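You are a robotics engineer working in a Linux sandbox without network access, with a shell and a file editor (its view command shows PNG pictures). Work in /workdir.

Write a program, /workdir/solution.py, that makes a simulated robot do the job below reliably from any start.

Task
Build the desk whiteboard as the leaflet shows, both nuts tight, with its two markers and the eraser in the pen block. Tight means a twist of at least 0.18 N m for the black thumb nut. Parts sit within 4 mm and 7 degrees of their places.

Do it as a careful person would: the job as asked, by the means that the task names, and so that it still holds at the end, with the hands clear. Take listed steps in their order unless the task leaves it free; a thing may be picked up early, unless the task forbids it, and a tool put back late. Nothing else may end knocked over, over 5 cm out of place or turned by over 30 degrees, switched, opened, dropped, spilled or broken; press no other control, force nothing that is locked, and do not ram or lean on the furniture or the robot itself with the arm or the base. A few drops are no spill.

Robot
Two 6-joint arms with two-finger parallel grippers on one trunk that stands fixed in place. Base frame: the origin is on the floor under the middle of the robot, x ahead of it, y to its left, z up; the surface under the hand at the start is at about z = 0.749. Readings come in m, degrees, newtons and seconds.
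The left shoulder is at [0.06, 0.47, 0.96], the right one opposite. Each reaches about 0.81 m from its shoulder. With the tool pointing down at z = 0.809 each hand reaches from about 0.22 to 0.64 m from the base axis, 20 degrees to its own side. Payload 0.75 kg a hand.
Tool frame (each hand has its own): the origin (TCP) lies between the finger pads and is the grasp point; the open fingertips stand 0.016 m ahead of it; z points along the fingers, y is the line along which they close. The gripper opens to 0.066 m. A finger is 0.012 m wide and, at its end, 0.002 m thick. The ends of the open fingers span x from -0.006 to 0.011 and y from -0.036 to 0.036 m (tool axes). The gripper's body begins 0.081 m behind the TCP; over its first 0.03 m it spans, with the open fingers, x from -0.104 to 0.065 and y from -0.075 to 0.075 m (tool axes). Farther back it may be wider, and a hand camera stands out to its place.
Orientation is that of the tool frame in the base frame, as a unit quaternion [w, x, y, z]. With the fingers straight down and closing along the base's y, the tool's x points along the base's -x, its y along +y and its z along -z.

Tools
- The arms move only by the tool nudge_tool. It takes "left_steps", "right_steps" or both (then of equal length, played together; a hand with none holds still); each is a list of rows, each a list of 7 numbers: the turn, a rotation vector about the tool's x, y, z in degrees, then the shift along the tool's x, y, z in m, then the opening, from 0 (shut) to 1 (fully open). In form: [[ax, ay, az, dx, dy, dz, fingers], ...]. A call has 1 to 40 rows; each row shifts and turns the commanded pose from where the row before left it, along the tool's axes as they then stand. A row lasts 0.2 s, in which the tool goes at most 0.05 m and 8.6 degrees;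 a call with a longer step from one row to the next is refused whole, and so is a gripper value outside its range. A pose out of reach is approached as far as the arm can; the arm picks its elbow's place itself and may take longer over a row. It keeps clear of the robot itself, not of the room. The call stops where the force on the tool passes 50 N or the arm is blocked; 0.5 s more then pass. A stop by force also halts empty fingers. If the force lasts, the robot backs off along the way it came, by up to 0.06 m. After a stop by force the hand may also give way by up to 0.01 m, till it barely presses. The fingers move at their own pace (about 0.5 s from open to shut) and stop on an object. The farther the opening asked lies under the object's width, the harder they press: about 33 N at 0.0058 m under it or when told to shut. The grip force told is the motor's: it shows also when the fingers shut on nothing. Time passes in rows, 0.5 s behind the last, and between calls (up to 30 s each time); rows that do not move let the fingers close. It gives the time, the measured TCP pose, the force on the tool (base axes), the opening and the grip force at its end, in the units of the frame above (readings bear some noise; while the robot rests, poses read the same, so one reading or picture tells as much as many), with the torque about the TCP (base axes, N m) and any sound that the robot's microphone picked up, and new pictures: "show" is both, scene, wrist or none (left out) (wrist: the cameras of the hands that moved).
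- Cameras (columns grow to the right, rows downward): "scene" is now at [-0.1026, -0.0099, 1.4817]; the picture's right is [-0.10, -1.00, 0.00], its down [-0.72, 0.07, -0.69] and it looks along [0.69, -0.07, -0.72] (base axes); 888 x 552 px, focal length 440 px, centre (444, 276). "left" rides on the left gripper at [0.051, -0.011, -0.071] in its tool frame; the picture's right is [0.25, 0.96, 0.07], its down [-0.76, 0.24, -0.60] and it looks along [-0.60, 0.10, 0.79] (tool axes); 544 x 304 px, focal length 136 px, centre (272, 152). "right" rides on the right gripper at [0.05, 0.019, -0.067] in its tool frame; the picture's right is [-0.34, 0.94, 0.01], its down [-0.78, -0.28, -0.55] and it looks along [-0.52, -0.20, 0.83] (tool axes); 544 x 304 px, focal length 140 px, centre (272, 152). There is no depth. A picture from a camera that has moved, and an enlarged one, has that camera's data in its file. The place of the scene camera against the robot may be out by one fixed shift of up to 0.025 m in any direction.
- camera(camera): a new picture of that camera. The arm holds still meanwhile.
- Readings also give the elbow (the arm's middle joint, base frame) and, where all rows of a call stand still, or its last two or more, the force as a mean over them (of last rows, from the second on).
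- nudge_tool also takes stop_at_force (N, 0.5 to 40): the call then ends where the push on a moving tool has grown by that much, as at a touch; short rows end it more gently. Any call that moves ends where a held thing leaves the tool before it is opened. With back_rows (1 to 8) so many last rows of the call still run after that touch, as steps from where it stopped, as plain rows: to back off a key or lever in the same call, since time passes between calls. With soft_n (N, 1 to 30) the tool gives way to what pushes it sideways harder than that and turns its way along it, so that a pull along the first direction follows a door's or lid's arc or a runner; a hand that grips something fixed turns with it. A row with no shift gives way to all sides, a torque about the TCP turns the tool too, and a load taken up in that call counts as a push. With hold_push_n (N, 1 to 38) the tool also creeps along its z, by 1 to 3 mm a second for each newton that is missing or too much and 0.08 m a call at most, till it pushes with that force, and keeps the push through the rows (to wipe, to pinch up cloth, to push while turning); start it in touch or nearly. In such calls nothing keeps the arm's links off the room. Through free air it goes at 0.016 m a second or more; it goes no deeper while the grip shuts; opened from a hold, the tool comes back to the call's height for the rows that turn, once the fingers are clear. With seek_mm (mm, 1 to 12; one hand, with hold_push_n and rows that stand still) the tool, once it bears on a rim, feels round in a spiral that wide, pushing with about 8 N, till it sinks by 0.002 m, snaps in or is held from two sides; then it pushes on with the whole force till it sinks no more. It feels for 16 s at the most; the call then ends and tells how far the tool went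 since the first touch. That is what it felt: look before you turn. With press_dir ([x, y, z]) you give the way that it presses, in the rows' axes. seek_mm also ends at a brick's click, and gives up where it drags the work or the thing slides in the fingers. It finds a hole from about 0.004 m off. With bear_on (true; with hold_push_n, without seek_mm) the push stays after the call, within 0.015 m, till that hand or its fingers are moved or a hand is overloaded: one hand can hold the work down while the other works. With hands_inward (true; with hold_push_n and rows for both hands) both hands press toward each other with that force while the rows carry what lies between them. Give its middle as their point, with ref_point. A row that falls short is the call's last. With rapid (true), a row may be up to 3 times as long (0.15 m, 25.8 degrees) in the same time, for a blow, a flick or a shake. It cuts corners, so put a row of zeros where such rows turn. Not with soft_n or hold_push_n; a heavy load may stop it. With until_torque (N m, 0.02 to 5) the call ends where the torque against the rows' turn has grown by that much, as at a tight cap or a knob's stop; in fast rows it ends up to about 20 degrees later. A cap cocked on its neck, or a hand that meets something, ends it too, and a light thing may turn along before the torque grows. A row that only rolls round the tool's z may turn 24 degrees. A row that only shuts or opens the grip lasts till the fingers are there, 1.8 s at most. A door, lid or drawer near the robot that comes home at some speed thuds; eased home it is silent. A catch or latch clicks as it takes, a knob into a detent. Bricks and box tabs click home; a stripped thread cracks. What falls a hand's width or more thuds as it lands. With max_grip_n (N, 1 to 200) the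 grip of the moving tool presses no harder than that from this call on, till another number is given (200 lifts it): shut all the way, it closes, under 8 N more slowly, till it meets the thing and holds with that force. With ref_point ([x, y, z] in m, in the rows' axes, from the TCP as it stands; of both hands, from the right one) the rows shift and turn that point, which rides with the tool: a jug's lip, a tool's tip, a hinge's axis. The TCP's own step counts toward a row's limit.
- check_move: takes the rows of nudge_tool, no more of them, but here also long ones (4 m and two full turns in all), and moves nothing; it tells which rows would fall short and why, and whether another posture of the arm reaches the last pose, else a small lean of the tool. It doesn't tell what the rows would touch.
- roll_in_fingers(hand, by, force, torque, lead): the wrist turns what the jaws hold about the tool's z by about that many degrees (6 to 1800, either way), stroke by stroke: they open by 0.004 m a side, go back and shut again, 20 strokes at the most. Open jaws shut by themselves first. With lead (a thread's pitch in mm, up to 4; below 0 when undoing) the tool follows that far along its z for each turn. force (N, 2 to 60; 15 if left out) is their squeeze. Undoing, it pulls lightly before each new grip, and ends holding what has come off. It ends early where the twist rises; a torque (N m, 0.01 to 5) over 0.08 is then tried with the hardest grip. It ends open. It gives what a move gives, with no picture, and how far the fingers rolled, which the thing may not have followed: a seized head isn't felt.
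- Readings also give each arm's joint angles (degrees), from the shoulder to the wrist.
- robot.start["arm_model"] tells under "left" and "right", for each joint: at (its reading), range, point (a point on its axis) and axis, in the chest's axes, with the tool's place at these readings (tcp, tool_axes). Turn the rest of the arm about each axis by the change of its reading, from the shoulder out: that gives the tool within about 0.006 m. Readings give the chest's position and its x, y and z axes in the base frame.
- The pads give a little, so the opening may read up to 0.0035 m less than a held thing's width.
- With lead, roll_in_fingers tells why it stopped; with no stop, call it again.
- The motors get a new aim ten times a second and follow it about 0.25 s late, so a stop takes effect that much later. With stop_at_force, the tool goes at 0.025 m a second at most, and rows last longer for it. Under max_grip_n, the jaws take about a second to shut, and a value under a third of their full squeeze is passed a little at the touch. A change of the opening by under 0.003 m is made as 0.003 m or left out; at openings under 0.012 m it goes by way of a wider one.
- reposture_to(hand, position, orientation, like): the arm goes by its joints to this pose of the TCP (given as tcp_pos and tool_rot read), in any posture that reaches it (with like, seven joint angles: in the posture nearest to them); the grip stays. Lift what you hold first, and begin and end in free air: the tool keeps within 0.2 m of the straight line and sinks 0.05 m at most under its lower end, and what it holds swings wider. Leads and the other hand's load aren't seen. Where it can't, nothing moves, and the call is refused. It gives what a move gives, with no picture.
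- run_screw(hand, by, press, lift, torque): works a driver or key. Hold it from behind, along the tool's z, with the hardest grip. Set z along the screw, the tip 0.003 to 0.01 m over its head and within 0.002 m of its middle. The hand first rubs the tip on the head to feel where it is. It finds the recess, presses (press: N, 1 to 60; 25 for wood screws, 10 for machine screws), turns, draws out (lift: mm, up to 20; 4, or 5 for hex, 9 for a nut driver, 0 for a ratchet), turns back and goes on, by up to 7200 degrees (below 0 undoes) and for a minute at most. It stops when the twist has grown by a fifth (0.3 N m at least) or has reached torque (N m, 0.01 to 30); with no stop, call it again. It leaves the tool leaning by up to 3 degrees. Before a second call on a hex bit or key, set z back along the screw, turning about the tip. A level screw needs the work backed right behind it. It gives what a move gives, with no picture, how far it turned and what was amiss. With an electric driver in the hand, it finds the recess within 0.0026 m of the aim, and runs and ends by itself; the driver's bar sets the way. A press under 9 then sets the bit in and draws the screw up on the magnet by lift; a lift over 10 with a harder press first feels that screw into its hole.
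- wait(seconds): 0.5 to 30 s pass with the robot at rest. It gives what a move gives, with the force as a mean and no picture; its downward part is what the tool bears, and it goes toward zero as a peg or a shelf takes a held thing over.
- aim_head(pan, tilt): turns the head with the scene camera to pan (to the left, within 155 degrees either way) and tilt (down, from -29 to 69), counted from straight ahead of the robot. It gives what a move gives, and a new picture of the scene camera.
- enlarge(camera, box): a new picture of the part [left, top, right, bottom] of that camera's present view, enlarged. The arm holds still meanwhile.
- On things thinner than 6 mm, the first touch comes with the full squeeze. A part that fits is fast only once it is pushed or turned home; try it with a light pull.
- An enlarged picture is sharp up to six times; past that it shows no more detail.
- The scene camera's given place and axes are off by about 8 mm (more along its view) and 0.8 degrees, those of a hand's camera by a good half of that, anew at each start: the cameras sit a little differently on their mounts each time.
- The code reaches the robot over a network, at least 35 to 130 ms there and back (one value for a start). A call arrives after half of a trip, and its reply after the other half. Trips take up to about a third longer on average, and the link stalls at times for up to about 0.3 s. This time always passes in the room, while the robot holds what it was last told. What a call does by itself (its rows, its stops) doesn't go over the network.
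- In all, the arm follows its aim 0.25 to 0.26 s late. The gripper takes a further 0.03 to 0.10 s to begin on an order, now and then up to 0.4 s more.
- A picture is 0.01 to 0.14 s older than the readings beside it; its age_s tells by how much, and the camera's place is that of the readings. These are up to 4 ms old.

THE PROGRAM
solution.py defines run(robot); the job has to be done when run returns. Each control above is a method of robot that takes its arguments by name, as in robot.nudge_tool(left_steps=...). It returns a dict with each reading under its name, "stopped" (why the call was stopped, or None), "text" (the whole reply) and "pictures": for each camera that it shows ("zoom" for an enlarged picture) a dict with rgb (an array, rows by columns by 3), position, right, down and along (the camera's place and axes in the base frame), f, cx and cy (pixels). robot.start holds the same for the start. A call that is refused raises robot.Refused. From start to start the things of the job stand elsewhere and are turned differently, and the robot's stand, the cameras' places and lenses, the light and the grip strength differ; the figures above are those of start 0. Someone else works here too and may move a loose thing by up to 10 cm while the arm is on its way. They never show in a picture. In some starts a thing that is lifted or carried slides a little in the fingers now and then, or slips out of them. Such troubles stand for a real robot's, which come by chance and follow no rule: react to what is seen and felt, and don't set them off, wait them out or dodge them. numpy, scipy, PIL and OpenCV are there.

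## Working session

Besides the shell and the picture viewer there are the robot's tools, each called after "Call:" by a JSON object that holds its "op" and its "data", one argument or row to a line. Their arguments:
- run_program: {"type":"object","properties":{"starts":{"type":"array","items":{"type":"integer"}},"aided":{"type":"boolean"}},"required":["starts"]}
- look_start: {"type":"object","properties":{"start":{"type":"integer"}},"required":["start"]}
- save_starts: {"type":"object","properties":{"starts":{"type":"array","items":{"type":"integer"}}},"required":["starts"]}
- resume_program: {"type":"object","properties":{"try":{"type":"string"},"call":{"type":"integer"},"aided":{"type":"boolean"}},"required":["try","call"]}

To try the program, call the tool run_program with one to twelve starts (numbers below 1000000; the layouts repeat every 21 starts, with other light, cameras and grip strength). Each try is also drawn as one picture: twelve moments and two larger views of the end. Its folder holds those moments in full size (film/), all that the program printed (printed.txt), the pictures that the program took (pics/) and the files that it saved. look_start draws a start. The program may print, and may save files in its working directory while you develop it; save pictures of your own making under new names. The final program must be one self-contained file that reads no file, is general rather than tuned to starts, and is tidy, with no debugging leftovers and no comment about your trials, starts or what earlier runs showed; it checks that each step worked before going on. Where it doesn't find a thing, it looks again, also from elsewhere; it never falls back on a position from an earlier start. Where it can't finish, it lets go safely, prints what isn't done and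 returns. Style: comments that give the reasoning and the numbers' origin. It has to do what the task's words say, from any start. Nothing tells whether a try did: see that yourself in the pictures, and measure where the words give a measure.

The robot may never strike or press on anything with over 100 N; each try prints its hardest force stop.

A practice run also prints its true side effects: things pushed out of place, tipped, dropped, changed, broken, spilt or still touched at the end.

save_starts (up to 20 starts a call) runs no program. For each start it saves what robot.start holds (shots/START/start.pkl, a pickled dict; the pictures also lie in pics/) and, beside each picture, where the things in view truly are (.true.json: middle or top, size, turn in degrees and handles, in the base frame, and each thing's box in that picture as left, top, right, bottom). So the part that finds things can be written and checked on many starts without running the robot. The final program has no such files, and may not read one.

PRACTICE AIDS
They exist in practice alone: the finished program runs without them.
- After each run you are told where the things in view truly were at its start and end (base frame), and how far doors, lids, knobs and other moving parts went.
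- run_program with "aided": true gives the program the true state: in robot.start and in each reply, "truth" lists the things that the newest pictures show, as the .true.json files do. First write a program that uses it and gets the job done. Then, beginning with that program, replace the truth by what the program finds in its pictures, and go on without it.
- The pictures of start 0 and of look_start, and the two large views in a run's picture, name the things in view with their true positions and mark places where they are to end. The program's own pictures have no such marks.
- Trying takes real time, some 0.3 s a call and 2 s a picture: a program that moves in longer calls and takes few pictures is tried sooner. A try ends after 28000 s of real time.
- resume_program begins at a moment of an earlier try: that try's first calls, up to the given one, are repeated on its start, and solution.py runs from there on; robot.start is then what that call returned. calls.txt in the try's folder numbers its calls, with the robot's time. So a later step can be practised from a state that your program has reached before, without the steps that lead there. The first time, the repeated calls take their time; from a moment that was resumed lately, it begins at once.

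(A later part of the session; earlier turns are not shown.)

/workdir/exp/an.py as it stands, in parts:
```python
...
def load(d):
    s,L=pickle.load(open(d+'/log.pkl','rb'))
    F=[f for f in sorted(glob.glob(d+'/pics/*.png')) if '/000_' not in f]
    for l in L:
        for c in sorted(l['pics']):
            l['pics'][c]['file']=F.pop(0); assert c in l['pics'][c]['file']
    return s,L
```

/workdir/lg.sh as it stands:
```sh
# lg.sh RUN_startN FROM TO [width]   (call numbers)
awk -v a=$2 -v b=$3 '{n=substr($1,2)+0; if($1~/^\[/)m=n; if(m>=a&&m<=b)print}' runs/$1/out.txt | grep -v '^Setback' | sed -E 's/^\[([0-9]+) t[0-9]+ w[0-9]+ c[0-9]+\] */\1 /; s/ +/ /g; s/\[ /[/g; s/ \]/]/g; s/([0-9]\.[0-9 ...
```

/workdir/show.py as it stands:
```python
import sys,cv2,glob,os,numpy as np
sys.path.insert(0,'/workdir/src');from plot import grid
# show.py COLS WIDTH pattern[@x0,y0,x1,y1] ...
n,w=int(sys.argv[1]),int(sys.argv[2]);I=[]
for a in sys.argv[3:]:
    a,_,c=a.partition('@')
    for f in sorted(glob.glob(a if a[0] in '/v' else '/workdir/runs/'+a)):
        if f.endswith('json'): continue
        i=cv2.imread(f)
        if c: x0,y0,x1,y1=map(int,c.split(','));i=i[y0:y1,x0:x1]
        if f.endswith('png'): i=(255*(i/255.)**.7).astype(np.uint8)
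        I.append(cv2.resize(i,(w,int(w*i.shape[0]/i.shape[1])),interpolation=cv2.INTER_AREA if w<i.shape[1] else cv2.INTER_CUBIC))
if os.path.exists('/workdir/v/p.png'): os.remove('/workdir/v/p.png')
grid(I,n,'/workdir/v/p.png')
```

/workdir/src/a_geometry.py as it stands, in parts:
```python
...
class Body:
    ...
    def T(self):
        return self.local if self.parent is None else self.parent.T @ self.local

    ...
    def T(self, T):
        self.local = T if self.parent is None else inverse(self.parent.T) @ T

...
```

```bash
cd /workdir && ls runs/026_start85/fit | sed -n 40,75p | tr '\n' ' '; python3 show.py 1 1400 '026_start85/fit/0325*'
```

```text
0216_survey_seated.jpg 0227_survey_look.jpg 0231_inspect_rail.jpg 0237_survey_take.jpg 0244_survey_held.jpg 0251_survey_held.jpg 0256_survey_over.jpg 0270_survey_held.jpg 0277_survey_hover.jpg 0283_survey_near.jpg 0295_survey_inside.jpg 0325_survey_seated.jpg 0337_survey_look.jpg 0341_inspect_rail.jpg 0346_survey_take.jpg 0353_survey_held.jpg 0357_survey_held.jpg 0362_survey_over.jpg 0375_survey_held.jpg 0387_survey_hover.jpg 0393_survey_near.jpg 0405_survey_inside.jpg 0434_survey_seated.jpg 0448_survey_look.jpg 0452_inspect_rail.jpg 0466_survey_look.jpg 0470_inspect_rail.jpg 0483_survey_look.jpg 0487_inspect_rail.jpg 0500_survey_look.jpg 0504_inspect_rail.jpg 0516_survey_look.jpg 0520_inspect_rail.jpg 
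```

View /workdir/v/p.png

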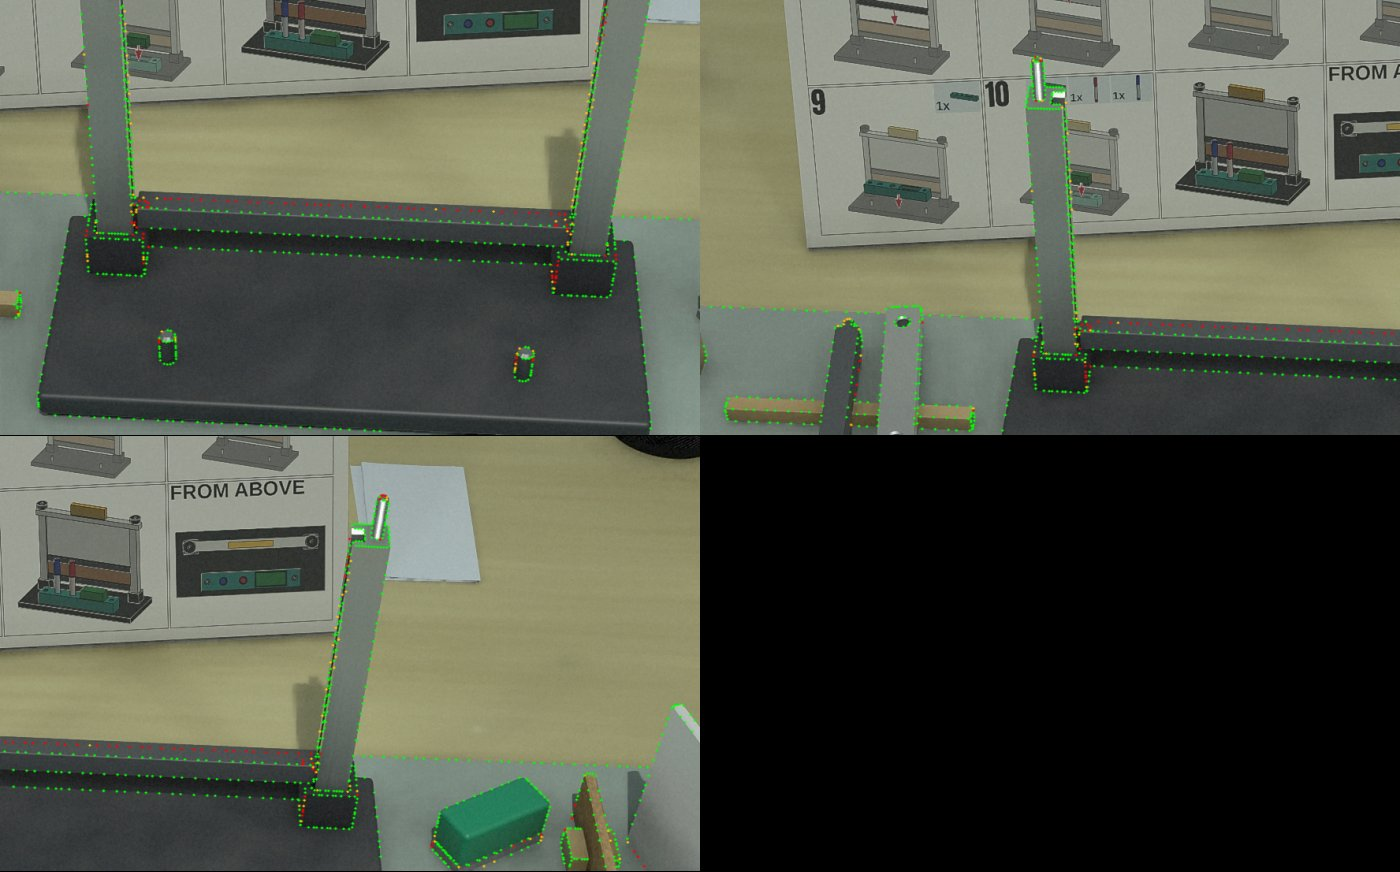

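```bash
cd /workdir && grep -h SETBACK runs/026_start89/out.txt | head -2 | sed -E 's/.*measured one//' ; sed -n '630,646p' runs/026_start89/calls.txt | cut -c1-200; ls runs/026_start89/film; python3 show.py 1 1400 '026_start89/fit/0627*'; cat src/d_kinematics.py | sed -n 60,237p
```

```text
 send:994 < follow:1006 < travel:1065 < go:1359 < park:1371 < insert:2383 < bring:2482 < step:2552 < <lambda>:2642 < persist:2605
 send:994 < follow:1006 < travel:1065 < go:1359 < park:1371 < recover:2593 < persist:2600
630 801.4 s nudge_tool
631 802.9 s nudge_tool
632 804.5 s nudge_tool
633 805.5 s nudge_tool
634 808.1 s nudge_tool
635 809.6 s nudge_tool
636 810.7 s wait
637 811.5 s reposture_to
638 813.0 s nudge_tool
639 814.1 s wait
640 814.9 s reposture_to
641 816.5 s nudge_tool
642 817.5 s wait
643 818.4 s reposture_to
644 820.3 s nudge_tool
645 821.4 s wait
646 822.2 s reposture_to
00_0s.png
01_41s.png
02_69s.png
03_109s.png
04_136s.png
05_197s.png
06_254s.png
07_366s.png
08_458s.png
09_636s.png
10_747s.png
11_864s.png
                     np.arctan2(flip * M[..., 2, 1], -flip * M[..., 2, 0])], -1)


def reach(q):
    """How far the wrist is out from the waist's axis."""
    return UPPER * np.sin(q[..., 1] + CRANK) + FORE * np.sin(q[..., 1] + q[..., 2])


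def slack(q):
    """Degrees to spare before a joint's end, a straight elbow or a wrist over the waist."""
    spare = np.minimum(q - LOW, HIGH - q).min(-1) / DEG
    return np.minimum(spare, np.minimum((q[..., 2] - CRANK) / DEG - 10, (reach(q) - 90) / 5))


def ease(q):
    """The same, for postures to work in: there the wrist may not be straight either."""
    return np.minimum(slack(q), np.abs(q[..., 4]) / DEG - 8)


# ----------------------------------------------------------------------------
# Room. Everything is a set of boxes (middles, axes, half sizes).
# ----------------------------------------------------------------------------
def spans(*rows):
    """Boxes (middle, half sizes) from rows of x0, x1, y0, y1, z0, z1."""
    low, high = np.array(rows, float)[:, ::2], np.array(rows, float)[:, 1::2]
    return np.hstack([(low + high) / 2, np.abs(high - low) / 2])


def grown(hulls, by):
    return hulls + np.array([0, 0, 0, by, by, by])


# The gripper, measured from pictures and checked against the figures of the task.
PALM = spans((-21, 21, -77, 77, -100, -73), (-37, 31, -30, 30, -140, -84), (-115, -37, -25, 25, -140, -94),
             (38, 68, -32, 32, -94, -62), (18, 42, -22, 22, -105, -78))
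FINGER = ((-6, 10, 0, 4.5, 8, 16), (-10, 12, 0.5, 10, -4, 8), (-16, 16, 2, 18.5, -22, -4),
          (-20, 19, 4, 24, -36, -22), (-27, 27, 5, 27, -75, -36))
PAD = np.array([2.5, 0, 12])       # the fingers taper: they pinch with this patch at their tips
ARM_HULLS = [spans((-35, 80, -40, 40, -20, 330)), spans((-35, 35, -40, 40, -30, 200)),
             spans((-32, 32, -60, 60, -100, 25)), spans((-32, 32, -32, 32, 0, 65))]
FINGERS = {side: spans(*[(x0, x1, side * y0, side * y1, z0, z1) for x0, x1, y0, y1, z0, z1 in FINGER])
           for side in SIDES}


def fingers(gap):
    return np.vstack([FINGERS[side] + [0, side * gap / 2, 0, 0, 0, 0] for side in SIDES])


def placed(T, hulls):
    R = np.broadcast_to(T[..., None, :3, :3], T.shape[:-2] + (len(hulls), 3, 3))
    return T[..., None, :3, 3] + hulls[:, :3] @ np.swapaxes(T[..., :3, :3], -1, -2), R, hulls[:, 3:]


def joined(sets):
    return tuple(np.concatenate([s[k] for s in sets], axis) for k, axis in enumerate((-2, -3, -2)))


def boxes_of(bodies):
    return joined([placed(b.T, b.shape.hulls) for b in bodies])


def hand_boxes(tool, gap, more=0.0):
    # The far parts of the hand and arm are known less well than the fingertips, so they count as bigger.
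    half = np.asarray(gap)[..., None] / 2 * tool[..., :3, 1]
    return joined([placed(shifted(tool, side * half), grown(FINGERS[side], more)) for side in SIDES]
                  + [placed(tool, grown(PALM, 2 + more))])


def arm_boxes(root, q, gap, load=None, more=0.0):
    *frames, tool = links(root, q)
    sets = [placed(T, grown(hulls, 8 + more)) for T, hulls in zip(frames[1:], ARM_HULLS[1:])]
    sets.append(hand_boxes(tool, gap, more))
    if load:
        sets.append(placed(tool @ load.local, load.shape.hulls))
    return joined(sets)


def box_gaps(a, b):
    """Distances of pairs of boxes along the axis that parts them best (below 0: they overlap)."""
    (ca, Ra, ha), (cb, Rb, hb) = a, b
    R = np.swapaxes(Ra, 1, 2) @ Rb
    t = np.einsum("nji,nj->ni", Ra, cb - ca)
    A = np.abs(R)
    gap = np.full(len(t), -np.inf)
    for faces in (np.abs(t) - ha - np.einsum("nik,nk->ni", A, hb),
                  np.abs(np.einsum("nik,ni->nk", R, t)) - hb - np.einsum("nik,ni->nk", A, ha)):
        gap = np.maximum(gap, np.linalg.norm(np.maximum(faces, 0), axis=1) + np.minimum(faces.max(1), 0))
    i, j = [1, 2, 0], [2, 0, 1]
    edges = (np.abs(t[:, j, None] * R[:, i] - t[:, i, None] * R[:, j]) - ha[:, i, None] * A[:, j]
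             - ha[:, j, None] * A[:, i] - hb[:, None, i] * A[:, :, j] - hb[:, None, j] * A[:, :, i])
    sine = np.sqrt(np.maximum(1 - R * R, 1e-9))
    return np.maximum(gap, np.where(sine > 0.02, edges / sine, -np.inf).max((1, 2)))


def clearance(moving, fixed, enough=30.0):
    """For each of the n sets of moving boxes, its distance from the fixed ones, up to enough."""
    middles, axes, halves = moving
    middles, axes = middles.reshape(-1, len(halves), 3), axes.reshape(-1, len(halves), 3, 3)
    radius = np.linalg.norm(halves, axis=1)
    result = np.full(len(middles), float(enough))
    turn = fixed[1].transpose(1, 0, 2).reshape(3, -1).astype(np.float32)
    origin = np.einsum("mji,mj->mi", fixed[1], fixed[0]).astype(np.float32)
    for first in range(0, len(middles), 100):
        chunk = middles[first:first + 100].astype(np.float32)
        out = np.abs((chunk @ turn).reshape(chunk.shape[:2] + (-1, 3)) - origin) - fixed[2].astype(np.float32)
        np.maximum(out, 0, out=out)
        n, k, m = np.nonzero(np.einsum("nkmi,nkmi->nkm", out, out) < ((radius + enough) ** 2)[:, None])
        n += first
        if len(n):
            np.minimum.at(result, n, box_gaps((middles[n, k], axes[n, k], halves[k]), [part[m] for part in fixed]))
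    return result


def own_room(q, load=None):
    """Distance of the gripper's body and its load from the arm's own forearm and upper arm."""
    upper, fore, rolled, _, tool = links(np.eye(4), q)
    room = 30.0
    for frame, hulls in ((upper, ARM_HULLS[0]), (fore, ARM_HULLS[1]), (rolled, grown(ARM_HULLS[2], -12))):
        T = inverse(frame) @ tool
        sets = [placed(T, PALM[[0, 2, 3]])] + ([placed(T @ load.local, grown(load.shape.hulls, 8))] if load else [])
        room = np.minimum(room, clearance(joined(sets), placed(np.eye(4), hulls)))
    return room


def surroundings(scale):
    """Keep-out boxes in the foot's frame: desk, leaning leaflet, desk things behind and left, cabinet."""
    return spans((-600, 900, -900, 1200, -200, -BOARD * scale), (135, 500, -150, 360, -10, 25),
                 (150, 500, -150, 360, 0, 70), (175, 500, -150, 360, 0, 140), (215, 500, -150, 360, 0, 280),
                 (260, 600, -900, 1200, 0, 170), (-300, 600, 440, 1200, -10, 30), (-250, 600, -1200, -510, -10, 130),
                 (470, 600, -1200, 1200, 0, 900))


# The robot's own deck, the turrets of the arms and the mast of the head (base frame).
TRUNK = spans((-300, 182, -650, 650, 740, 838), (-40, 150, 385, 555, 830, 990), (-40, 150, -555, -385, 830, 990),
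              (-300, 0, -120, 120, 830, 1600))


def route(start, goal, free, exits, tries=250):
    """Joint-space corners from start to goal, or None.

    free(a, b) tells whether a straight leg is clear; exits(q) suggests first steps away from an end."""
    if free(start, goal):
        return [start, goal]
    trees = [([start], [0]), ([goal], [0])]

    def nearest(tree, q):
        return int(np.argmin((((np.array(tree[0]) - q) * LEVER) ** 2).sum(1)))

    def branch(tree, k):
        return [tree[0][k]] + (branch(tree, tree[1][k]) if k else [])

    first = [exits(start), exits(goal)]
    for n in range(tries):
        this, other = trees[n % 2], trees[1 - n % 2]
        # The clutter is on the desk, so aim mostly at postures with the shoulder drawn back and up.
        aim = start + RANDOM.uniform(-0.1, 1.1) * (goal - start)
        aim += RANDOM.normal(size=6) * np.array([15, 10, 15, 25, 20, 25]) * DEG * (0.5 + n / 100)
        aim[1] -= RANDOM.uniform(0, 45) * DEG
        k = nearest(this, np.clip(aim, LOW + 0.1, HIGH - 0.1))
        step = np.clip(aim, LOW + 0.1, HIGH - 0.1) - this[0][k]
        q = this[0][k] + step * min(1, RANDOM.uniform(60, 400) / norm(step * LEVER))
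        if n // 2 < len(first[n % 2]):
            q = first[n % 2][n // 2]
            k = nearest(this, q)
        if ease(q) < 3 or not free(this[0][k], q):
            continue
        this[0].append(q)
        this[1].append(k)
        j = nearest(other, q)
        if free(q, other[0][j]):
            path = branch(this, len(this[0]) - 1)[::-1] + branch(other, j)
            path = path[::-1] if n % 2 else path
            short = [0]
            while short[-1] < len(path) - 1:
                short.append(next(k for k in range(len(path) - 1, short[-1], -1)
                                  if k == short[-1] + 1 or free(path[short[-1]], path[k])))
            return [path[k] for k in short]
    return None
```

View /workdir/v/p.png

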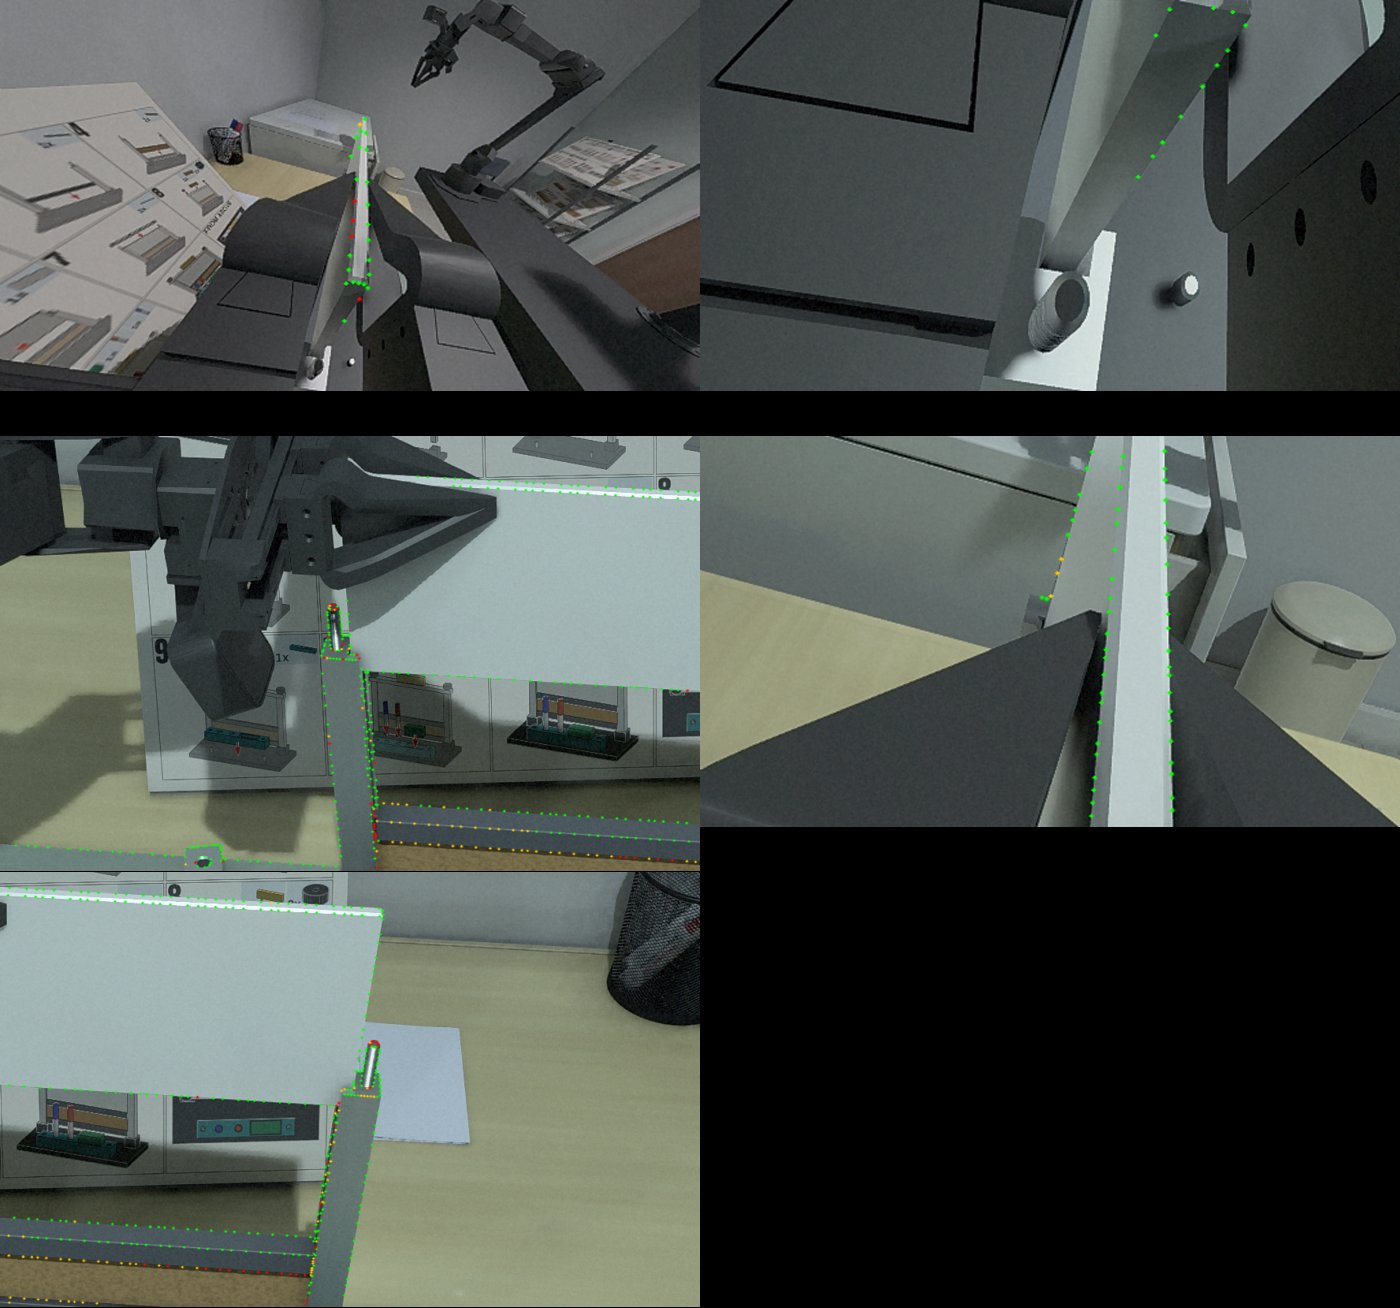

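```bash
cd /workdir && cat exp/cases.py; cat > /tmp/a.py <<'E'
import pickle,numpy as np
np.set_printoptions(precision=3,suppress=True,linewidth=200)
s,log=pickle.load(open('runs/026_start89/log.pkl','rb'))
for e in log[630:648]:
    r=e['r'];print(e['n'],e['name'],len(e['args'].get('left_steps',[])),r['left_tcp_pos'],r['left_ft_force'],r['left_ft_torque'],r['left_finger_gap'],r['left_joint angles'])
print(np.array(log[634]['args']['left_steps'])[:6])
E
python3 /tmp/a.py
```

```text
exec(open('/workdir/exp/dev.py').read());exec(open('/workdir/exp/devrun.py').read());exec(open('/workdir/exp/hook.py').read())
class Quiet:
    tag='';verbose=False
    def say(s,*a):
        if s.verbose: print(*a)
    def fitlog(s,tag,fit,pics,text='',big=0):
        s.fit=fit
        if s.verbose: print(tag,'%.2f %d'%fit.support(),text)
_F={}
def case(path):
    path=glob.glob('/workdir/runs/'+path)[0] if path[0]!='/' else path
    d=path.split('/case/')[0]
    if d not in _F:
        F=sorted(glob.glob(d+'/pics/*.png'),key=lambda f:(int(os.path.basename(f).split('_')[0]),f))
        _F[d]=F[len(F)-sum(len(l['pics']) for l in pickle.load(open(d+'/log.pkl','rb'))[1]):]
    cell,args,pics=_load(Quiet(),path)
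    pics=[Picture(dict(p,rgb=cv2.imread(_F[d][p['k']])[...,::-1]),c) for c,p in pics]
    cell.still_pictures=lambda v:pics
    return cell,args,pics
def showfit(cell,pics,cols=2,w=750,things=None):
    fit=Fit(pics,things or cell.things(),cell.occluders(),{},tries=1,spacing=7)
    from plot import grid
    grid([cv2.resize(i,(w,int(w*i.shape[0]/i.shape[1])),interpolation=cv2.INTER_AREA) for i in [draw(fit,p,2) for p in pics]],cols,'/workdir/v/p.png')
631 nudge_tool 5 [0.5735, 0.0555, 0.9671] [0.5, -1.2, 1.9] [0.46, -0.13, 0.13] 0.0054 [22.4, 57.3, 0.0, 54.2, 99.1, 71.8, 70.1]
632 nudge_tool 5 [0.5736, 0.0554, 0.96] [-0.2, 0.3, 1.6] [0.48, -0.16, 0.11] 0.0054 [22.4, 58.0, 0.0, 54.2, 99.2, 71.9, 69.5]
633 nudge_tool 2 [0.5737, 0.0548, 0.9617] [-0.4, 0.8, 2.9] [0.17, -0.06, 0.05] 0.0144 [22.5, 58.0, 0.0, 54.2, 99.9, 71.9, 69.5]
634 nudge_tool 10 [0.5676, 0.1214, 0.9654] [24.4, -15.3, -1.1] [0.05, 0.01, 0.27] 0.0153 [16.0, 52.6, 0.0, 64.5, 97.4, 80.1, 65.2]
635 nudge_tool 17 [0.5378, 0.1333, 0.9751] [-12.1, -1.0, 1.0] [0.06, -0.03, 0.13] 0.0174 [15.8, 43.9, 0.0, 69.2, 81.6, 78.8, 66.0]
636 wait 0 [0.5398, 0.1349, 0.9747] [-10.9, -3.4, 0.7] [0.05, 0.04, 0.0] 0.0168 [15.6, 44.1, 0.0, 69.1, 81.9, 78.7, 65.9]
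637 reposture_to 0 [0.5414, 0.1346, 0.974] [5.9, -4.0, -0.7] [0.06, 0.12, -0.15] 0.0168 [15.6, 44.2, 0.0, 69.1, 82.0, 78.3, 66.0]
638 nudge_tool 15 [0.5279, 0.1779, 0.9763] [-13.7, 2.9, 0.5] [0.42, -0.05, 0.42] 0.0174 [12.8, 36.2, 0.0, 74.9, 68.6, 77.1, 66.4]
639 wait 0 [0.5293, 0.1782, 0.9764] [-11.0, 3.5, 0.3] [0.27, 0.08, 0.15] 0.0174 [12.7, 36.4, 0.0, 74.7, 68.9, 77.3, 66.5]
640 reposture_to 0 [0.53, 0.1787, 0.9767] [-13.4, 3.1, -0.3] [0.14, -0.04, 0.12] 0.0174 [12.6, 36.6, 0.0, 74.6, 69.1, 77.3, 66.6]
641 nudge_tool 13 [0.5171, 0.2425, 0.9776] [-13.9, 5.6, 0.1] [0.34, -0.2, 0.17] 0.0165 [8.5, 28.2, 0.0, 80.6, 54.3, 76.6, 67.8]
642 wait 0 [0.5178, 0.2426, 0.9769] [-12.7, 6.0, 0.2] [0.3, -0.05, 0.17] 0.0165 [8.4, 28.4, 0.0, 80.4, 54.4, 76.7, 67.8]
643 reposture_to 0 [0.5189, 0.2444, 0.9769] [-11.0, 1.6, 0.5] [0.18, -0.18, 0.16] 0.0165 [8.2, 28.4, 0.0, 80.4, 54.4, 76.7, 67.8]
644 nudge_tool 11 [0.5049, 0.324, 1.0203] [-3.6, -0.9, -2.5] [0.23, -0.21, 0.12] 0.0153 [2.8, 15.7, 0.0, 85.3, 39.9, 76.2, 67.7]
645 wait 0 [0.5049, 0.324, 1.0203] [-4.2, -0.2, -2.1] [0.18, -0.25, 0.11] 0.0153 [2.8, 15.7, 0.0, 85.3, 39.9, 76.2, 67.7]
646 reposture_to 0 [0.5047, 0.3245, 1.0199] [9.8, -0.6, -1.4] [-0.13, 0.09, -0.03] 0.0153 [2.8, 15.7, 0.0, 85.3, 39.7, 76.3, 67.7]
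647 nudge_tool 9 [0.3868, 0.5369, 1.1355] [8.3, 2.1, 6.3] [-0.21, 0.21, -0.03] 0.0153 [-12.5, -20.1, 0.0, 99.8, 1.7, 74.9, 67.4]
648 nudge_tool 0 [0.3868, 0.538, 1.1351] [5.4, 2.3, 4.9] [-0.15, 0.03, -0.03] 0.0153 [-12.5, -20.1, 0.0, 99.8, 1.2, 74.9, 67.4]
[[-0.329 -3.011  1.237  0.     0.001 -0.008  0.218]
 [-0.314 -4.631  2.923  0.012  0.005 -0.015  0.218]
 [-0.239 -5.875  3.474  0.012  0.007 -0.022  0.218]
 [-0.019 -6.008  3.243  0.009  0.007 -0.024  0.218]
 [ 0.158 -6.132  2.992  0.005  0.008 -0.026  0.218]
 [ 0.293 -6.247  2.729  0.001  0.009 -0.027  0.218]]
```

View /workdir/runs/026_start89/film/11_864s.png

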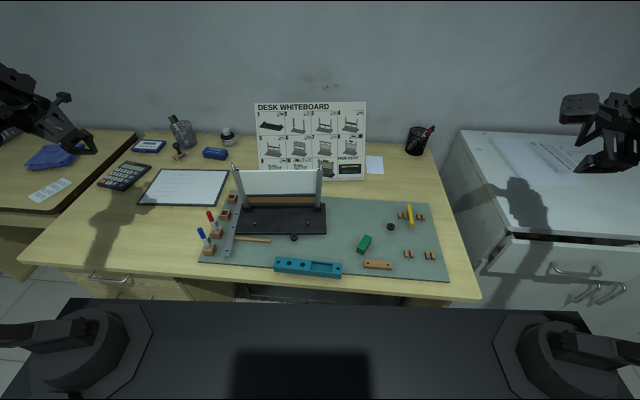

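```bash
cd /workdir && grep -h 'turns\|swing\|nut at' runs/026_start88/out.txt | sed -E 's/ t[0-9]+ w[0-9]+ c[0-9]+\] */ /; s/ +/ /g' | cut -c1-170; cat > /tmp/a.py <<'E'
import pickle,numpy as np
s,log=pickle.load(open('runs/026_start88/log.pkl','rb'))
for e in log[783:788]+log[797:808]:
    r=e['r'];print(e['n'],len(e['args'].get('left_steps',[])),e['args'].get('max_grip_n'),r['left_ft_torque'],r['left_finger_gap'],r['left_grip_force'],r['left_joint angles'][-1],r['t'])
E
python3 /tmp/a.py; grep -h 'turns' runs/022*/out.txt | tail -12 | sed -E 's/ t[0-9]+ w[0-9]+ c[0-9]+\] */ /; s/ +/ /g' | cut -c1-170
```

```text
[774 swing left 296 lean 0 [ -29. 25. 61. 0. 94. -173.]
[783 nut at 0.6
[787 turns 0.8 sq 17 twist 0.05 err [-1.05 -0.42 0.05 -0. -0.01 -0.01] F [ 16. -10. 1.] M [0.12 0.11 0.04] gap 22.6
[789 turns 1.6 sq 17 twist 0.04 err [-0.62 -0.69 1.14 -0.06 -0.29 -0.24] F [15. -9. 2.] M [0.28 0.2 0.03] gap 22.8
[801 turns 6.6 sq 17 twist 0.14 err [-1.48 -1.28 0.49 0.11 0.15 0.68] F [14. -9. -0.] M [0.02 0.01 0.13] gap 23.2
[803 turns 7.4 sq 21 twist 0.12 err [-1.36 -0.53 1.96 -0.05 -0.23 0.86] F [ 0. -1. 0.] M [-0.17 -0.25 0.11] gap 22.8
[805 turns 8.2 sq 27 twist 0.20 err [-0.36 -0.5 2.19 0.04 -0.12 1.29] F [ 15. -10. 2.] M [0.13 0.24 0.19] gap 23.0
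[824 swing left 296 lean 0 [ -29. 26. 59. 0. 95. -171.]
[829 nut at -5.1
[833 turns 0.8 sq 17 twist 0.18 err [ 0.54 0.03 0.36 -0.02 -0.14 1.1 ] F [15. -9. 3.] M [0.26 0.19 0.15] gap 23.2
[835 turns 1.6 sq 21 twist 0.05 err [ 1.93 3.19 1.82 0.1 -0.29 0.55] F [10. -5. -0.] M [-0.14 -0.1 0.02] gap 20.0
[851 swing left 296 lean 0 [ -29. 26. 59. 0. 95. -171.]
[856 nut at -5.1
[860 turns 0.8 sq 17 twist 0.15 err [ 0.01 0.51 -0.79 -0.03 -0.11 1.03] F [14. -9. 2.] M [0.04 0.3 0.16] gap 23.2
[878 swing left 296 lean 0 [ -30. 24. 63. 0. 93. -173.]
[883 nut at -5.0
[905 swing left 296 lean 0 [ -30. 22. 66. 0. 92. -167.]
[910 nut at -5.0
[914 turns 0.8 sq 17 twist 0.06 err [ 0.66 1.5 1.1 -0.07 -0.3 0.24] F [10. -6. -2.] M [-0.05 -0.16 0.04] gap 22.2
[916 turns 1.6 sq 17 twist 0.14 err [-0.87 -0.17 1.44 -0.1 -0.26 0.49] F [14. -9. 2.] M [0.25 0.14 0.12] gap 23.2
784 6 None [0.01, 0.29, -0.01] 0.0388 0.0 173.7 934.7
785 38 17.0 [0.24, 0.18, -0.01] 0.0388 0.1 -122.0 942.9
786 38 None [0.2, 0.23, -0.03] 0.0388 0.1 173.4 951.1
787 38 17.0 [0.12, 0.11, 0.04] 0.0226 15.0 -122.1 960.1
788 38 None [0.1, 0.21, 0.02] 0.0388 0.1 173.7 968.5
798 38 None [0.03, -0.14, 0.01] 0.0392 0.1 173.6 1053.2
799 38 17.0 [0.11, -0.14, 0.01] 0.0226 15.3 -121.9 1061.3
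800 38 None [0.12, 0.15, 0.03] 0.0388 0.0 173.5 1069.5
801 38 17.0 [0.02, 0.01, 0.13] 0.0232 15.3 -121.3 1077.7
802 38 None [0.15, 0.11, -0.01] 0.0392 0.1 173.8 1086.1
803 38 21.25 [-0.17, -0.25, 0.11] 0.0228 16.7 -121.2 1094.7
804 38 None [0.21, 0.12, 0.0] 0.0388 0.0 173.5 1103.0
805 38 26.5625 [0.13, 0.24, 0.19] 0.023 25.0 -120.8 1111.8
806 38 None [-0.07, -0.32, -0.03] 0.039 0.1 173.8 1120.2
807 38 33.203125 [-0.18, -0.11, 0.0] 0.0 24.2 -101.8 1128.6
808 0 None [-0.21, -0.14, 0.01] 0.0 23.8 -101.8 1129.7
```

```bash
cd /workdir && cat > exp/times.py <<'E'
import pickle,numpy as np,sys,glob,collections
for d in glob.glob('runs/'+sys.argv[1]+'*'):
    s,log=pickle.load(open(d+'/log.pkl','rb'));T=collections.defaultdict(lambda:np.zeros(3));t=log[0]['r'].get('t',0)
    for e in log:
        t1=e['r'].get('t',t);T[e['name']+' '+e['args'].get('camera','')[:1].replace('l','h').replace('r','h')]+=[1,e['dt'],t1-t];t=t1
    print(d,{k:np.rint(v).astype(int).tolist() for k,v in T.items()})
E
python3 exp/times.py 026; grep -c crept runs/026*/out.txt; grep -c 'fit survey\|fit inspect' runs/026*/out.txt; nproc; df -h /workdir | tail -1
```

```text
runs/026_start89 {'reposture_to ': [10, 15, 10], 'nudge_tool ': [228, 935, 709], 'aim_head ': [1, 2, 1], 'camera s': [1, 1, 0], 'enlarge s': [185, 184, 0], 'camera h': [74, 59, 0], 'enlarge h': [93, 63, 0], 'wait ': [104, 137, 144]}
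runs/026_start85 {'reposture_to ': [6, 7, 6], 'nudge_tool ': [177, 799, 590], 'aim_head ': [1, 2, 1], 'camera s': [1, 1, 0], 'enlarge s': [133, 127, 0], 'camera h': [60, 50, 0], 'enlarge h': [70, 47, 0], 'wait ': [76, 90, 112]}
runs/026_start88 {'reposture_to ': [12, 23, 11], 'nudge_tool ': [317, 1884, 1231], 'aim_head ': [1, 2, 1], 'camera s': [1, 1, 0], 'enlarge s': [253, 231, 0], 'camera h': [104, 77, 0], 'enlarge h': [106, 65, 0], 'wait ': [130, 165, 172]}
runs/026_start85/out.txt:15
runs/026_start88/out.txt:19
runs/026_start89/out.txt:19
runs/026_start85/out.txt:55
runs/026_start88/out.txt:102
runs/026_start89/out.txt:75
2
/dev/vda        252G  5.4G   76G   7% /
```

```bash
cd /workdir && sh lg.sh 026_start88 100 110 200; sh lg.sh 026_start88 286 352 200; python3 show.py 1 1400 '026_start88/fit/0305*'
```

```text
100 search cork m 3.1 s 0.6 True lean [-101. -164. 23.] up [0.0 -0.0 1.]
101 ===== left post
107 foot [0.2 -0.0 -0.0] [0.2 -0.0 -0.0] 0.8 345
107 gone cork 0.2 145 0.15
107 search cork m 9.4 s 0.2 False lean [-301. -84. 9.] up [0.7 0.0 0.7]
110 fit survey look sup 0.8 305 trim[0.4 0.0 0.3 0.0 -0.0 0.0]
286 usual 0.6 413 rare 0.6 415 merit 282.6 287.4 [0.4 0.0 -0.3 0.0 -0.3 0.0]
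286 fit survey seated sup 0.8 1806 rail 0.6 413 post 0.8 377 post 0.8 347
286 seated [1.3 -0.4 -1.1 0.4 -1.5 0.1] h -0.7 sup 0.6 least 0.66
286 ===== cork
292 foot [0.1 0.0 -0.0] [0.3 0. 0.0] 0.7 248
292 search cork m 5.4 s 0.4 False [-297. -97. -6.] up [0.9 0.1 0.]
295 fit survey look sup 0.8 179 trim[0.2 0.5 0.0 0.1 -0.1 -0.0]
296 search cork m 2.7 s 0.5 True [-42. -173. 30.] up [0. -0. 1.]
302 fit survey look sup 0.6 329 trim[0.8 -0.5 -0.3 0.3 0.0 0.0]
305 fit inspect cork sup 0.1 349 [-55] least 0.175 hand 0.234 [1.9 3.3 -1.9 13.5 2.2 0.0]
305 search cork m 0.0 s 0.0 False lean [-40. -174. 27.] up [0.0 -0.2 0.9]
305 search cork m 0.0 s 0.0 False lean [-40. -174. 27.] up [0.0 -0.2 0.9]
305 fit inspect cork sup 0.2 358 [-42] least 0.144 hand 0.377 [-4.9 9.7 3.7 30.4 5. -0.3]
305 SETBACK the cork is not where it was seen inspect:1782 < fetch:2537 < step:2547 < <lambda>:2642 < persist:2605
315 foot [0.0 0. 0.] [0.4 0. 0.0] 0.7 248
315 search cork m 10.8 s 0.2 False lean [-301. -96. 8.] up [0.7 0.0 0.7]
318 fit survey look sup 0.6 227 trim[0.6 -0.3 0.0 0.3 -0.0 -0.0]
319 search cork m 3.8 s 0.5 True [49. -270. 17.] up [-0. -0. 1.]
323 fit survey look sup 0.6 327 trim[0.0 0.0 -0.3 0.1 0.0 0.0]
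326 fit inspect cork sup 0.4 276 [-2] least 0.290 hand 0.439 [-3.7 -2.2 -0.7 -3.2 -0.4 -0.1]
326 search cork m 0.0 s 0.0 False lean [45. -271. 17.] up [-0.0 0.0 1.]
326 search cork m 14.1 s 0.1 False lean [6. -271. 18.] up [-0.0 0.0 1.]
326 fit inspect cork sup 0.4 273 [2] least 0.304 hand 0.512 [-8.2 1.1 -0.9 3.1 0.4 0.1]
326 SETBACK the cork is not where it was seen inspect:1782 < fetch:2537 < step:2547 < <lambda>:2642 < persist:2605
335 foot [-0.0 0.0 0.] [0.3 0.0 0.0] 0.7 248
335 search cork m 10.4 s 0.3 False lean [-300. -83. 8.] up [0.7 0.1 0.7]
338 fit survey look sup 0.7 185 trim[1.1 -1.0 0.2 0.1 0.1 -0.1]
339 search cork m 6.0 s 0.5 True [-60. -270. 18.] up [-0. 0. 1.]
343 fit survey look sup 0.7 269 trim[0.5 0.1 -0.0 0.2 0.2 -0.0]
346 fit inspect cork sup 0.8 187 [41] least 0.701 hand 0.818 [0.7 0.1 -1.1 -0.5 0.0 -0.1]
346 plan cork direct inf take 1.2 build [2.5 4.7] best 10.7 right [0. 0. 22.2] z [0. -0. -1.] y [-1. 0. -0.] span 6
347 pre err [1.2 -0.2 0.5 0. -0.1 0.3] F [14. 13. -5.] gap 20.4
351 fit survey take sup 0.7 1130 cork 0.8 127 trim[0.6 0.3 0.1 0.2 0.2 -0.0]
351 moved [-0.5 0.5 -0.0 0.7 0.1 0.0] least 0.73
352 near err [0.3 0.5 0.4 0.0 -0.2 0.1] F [2. 3. 4.] gap 20.4
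```

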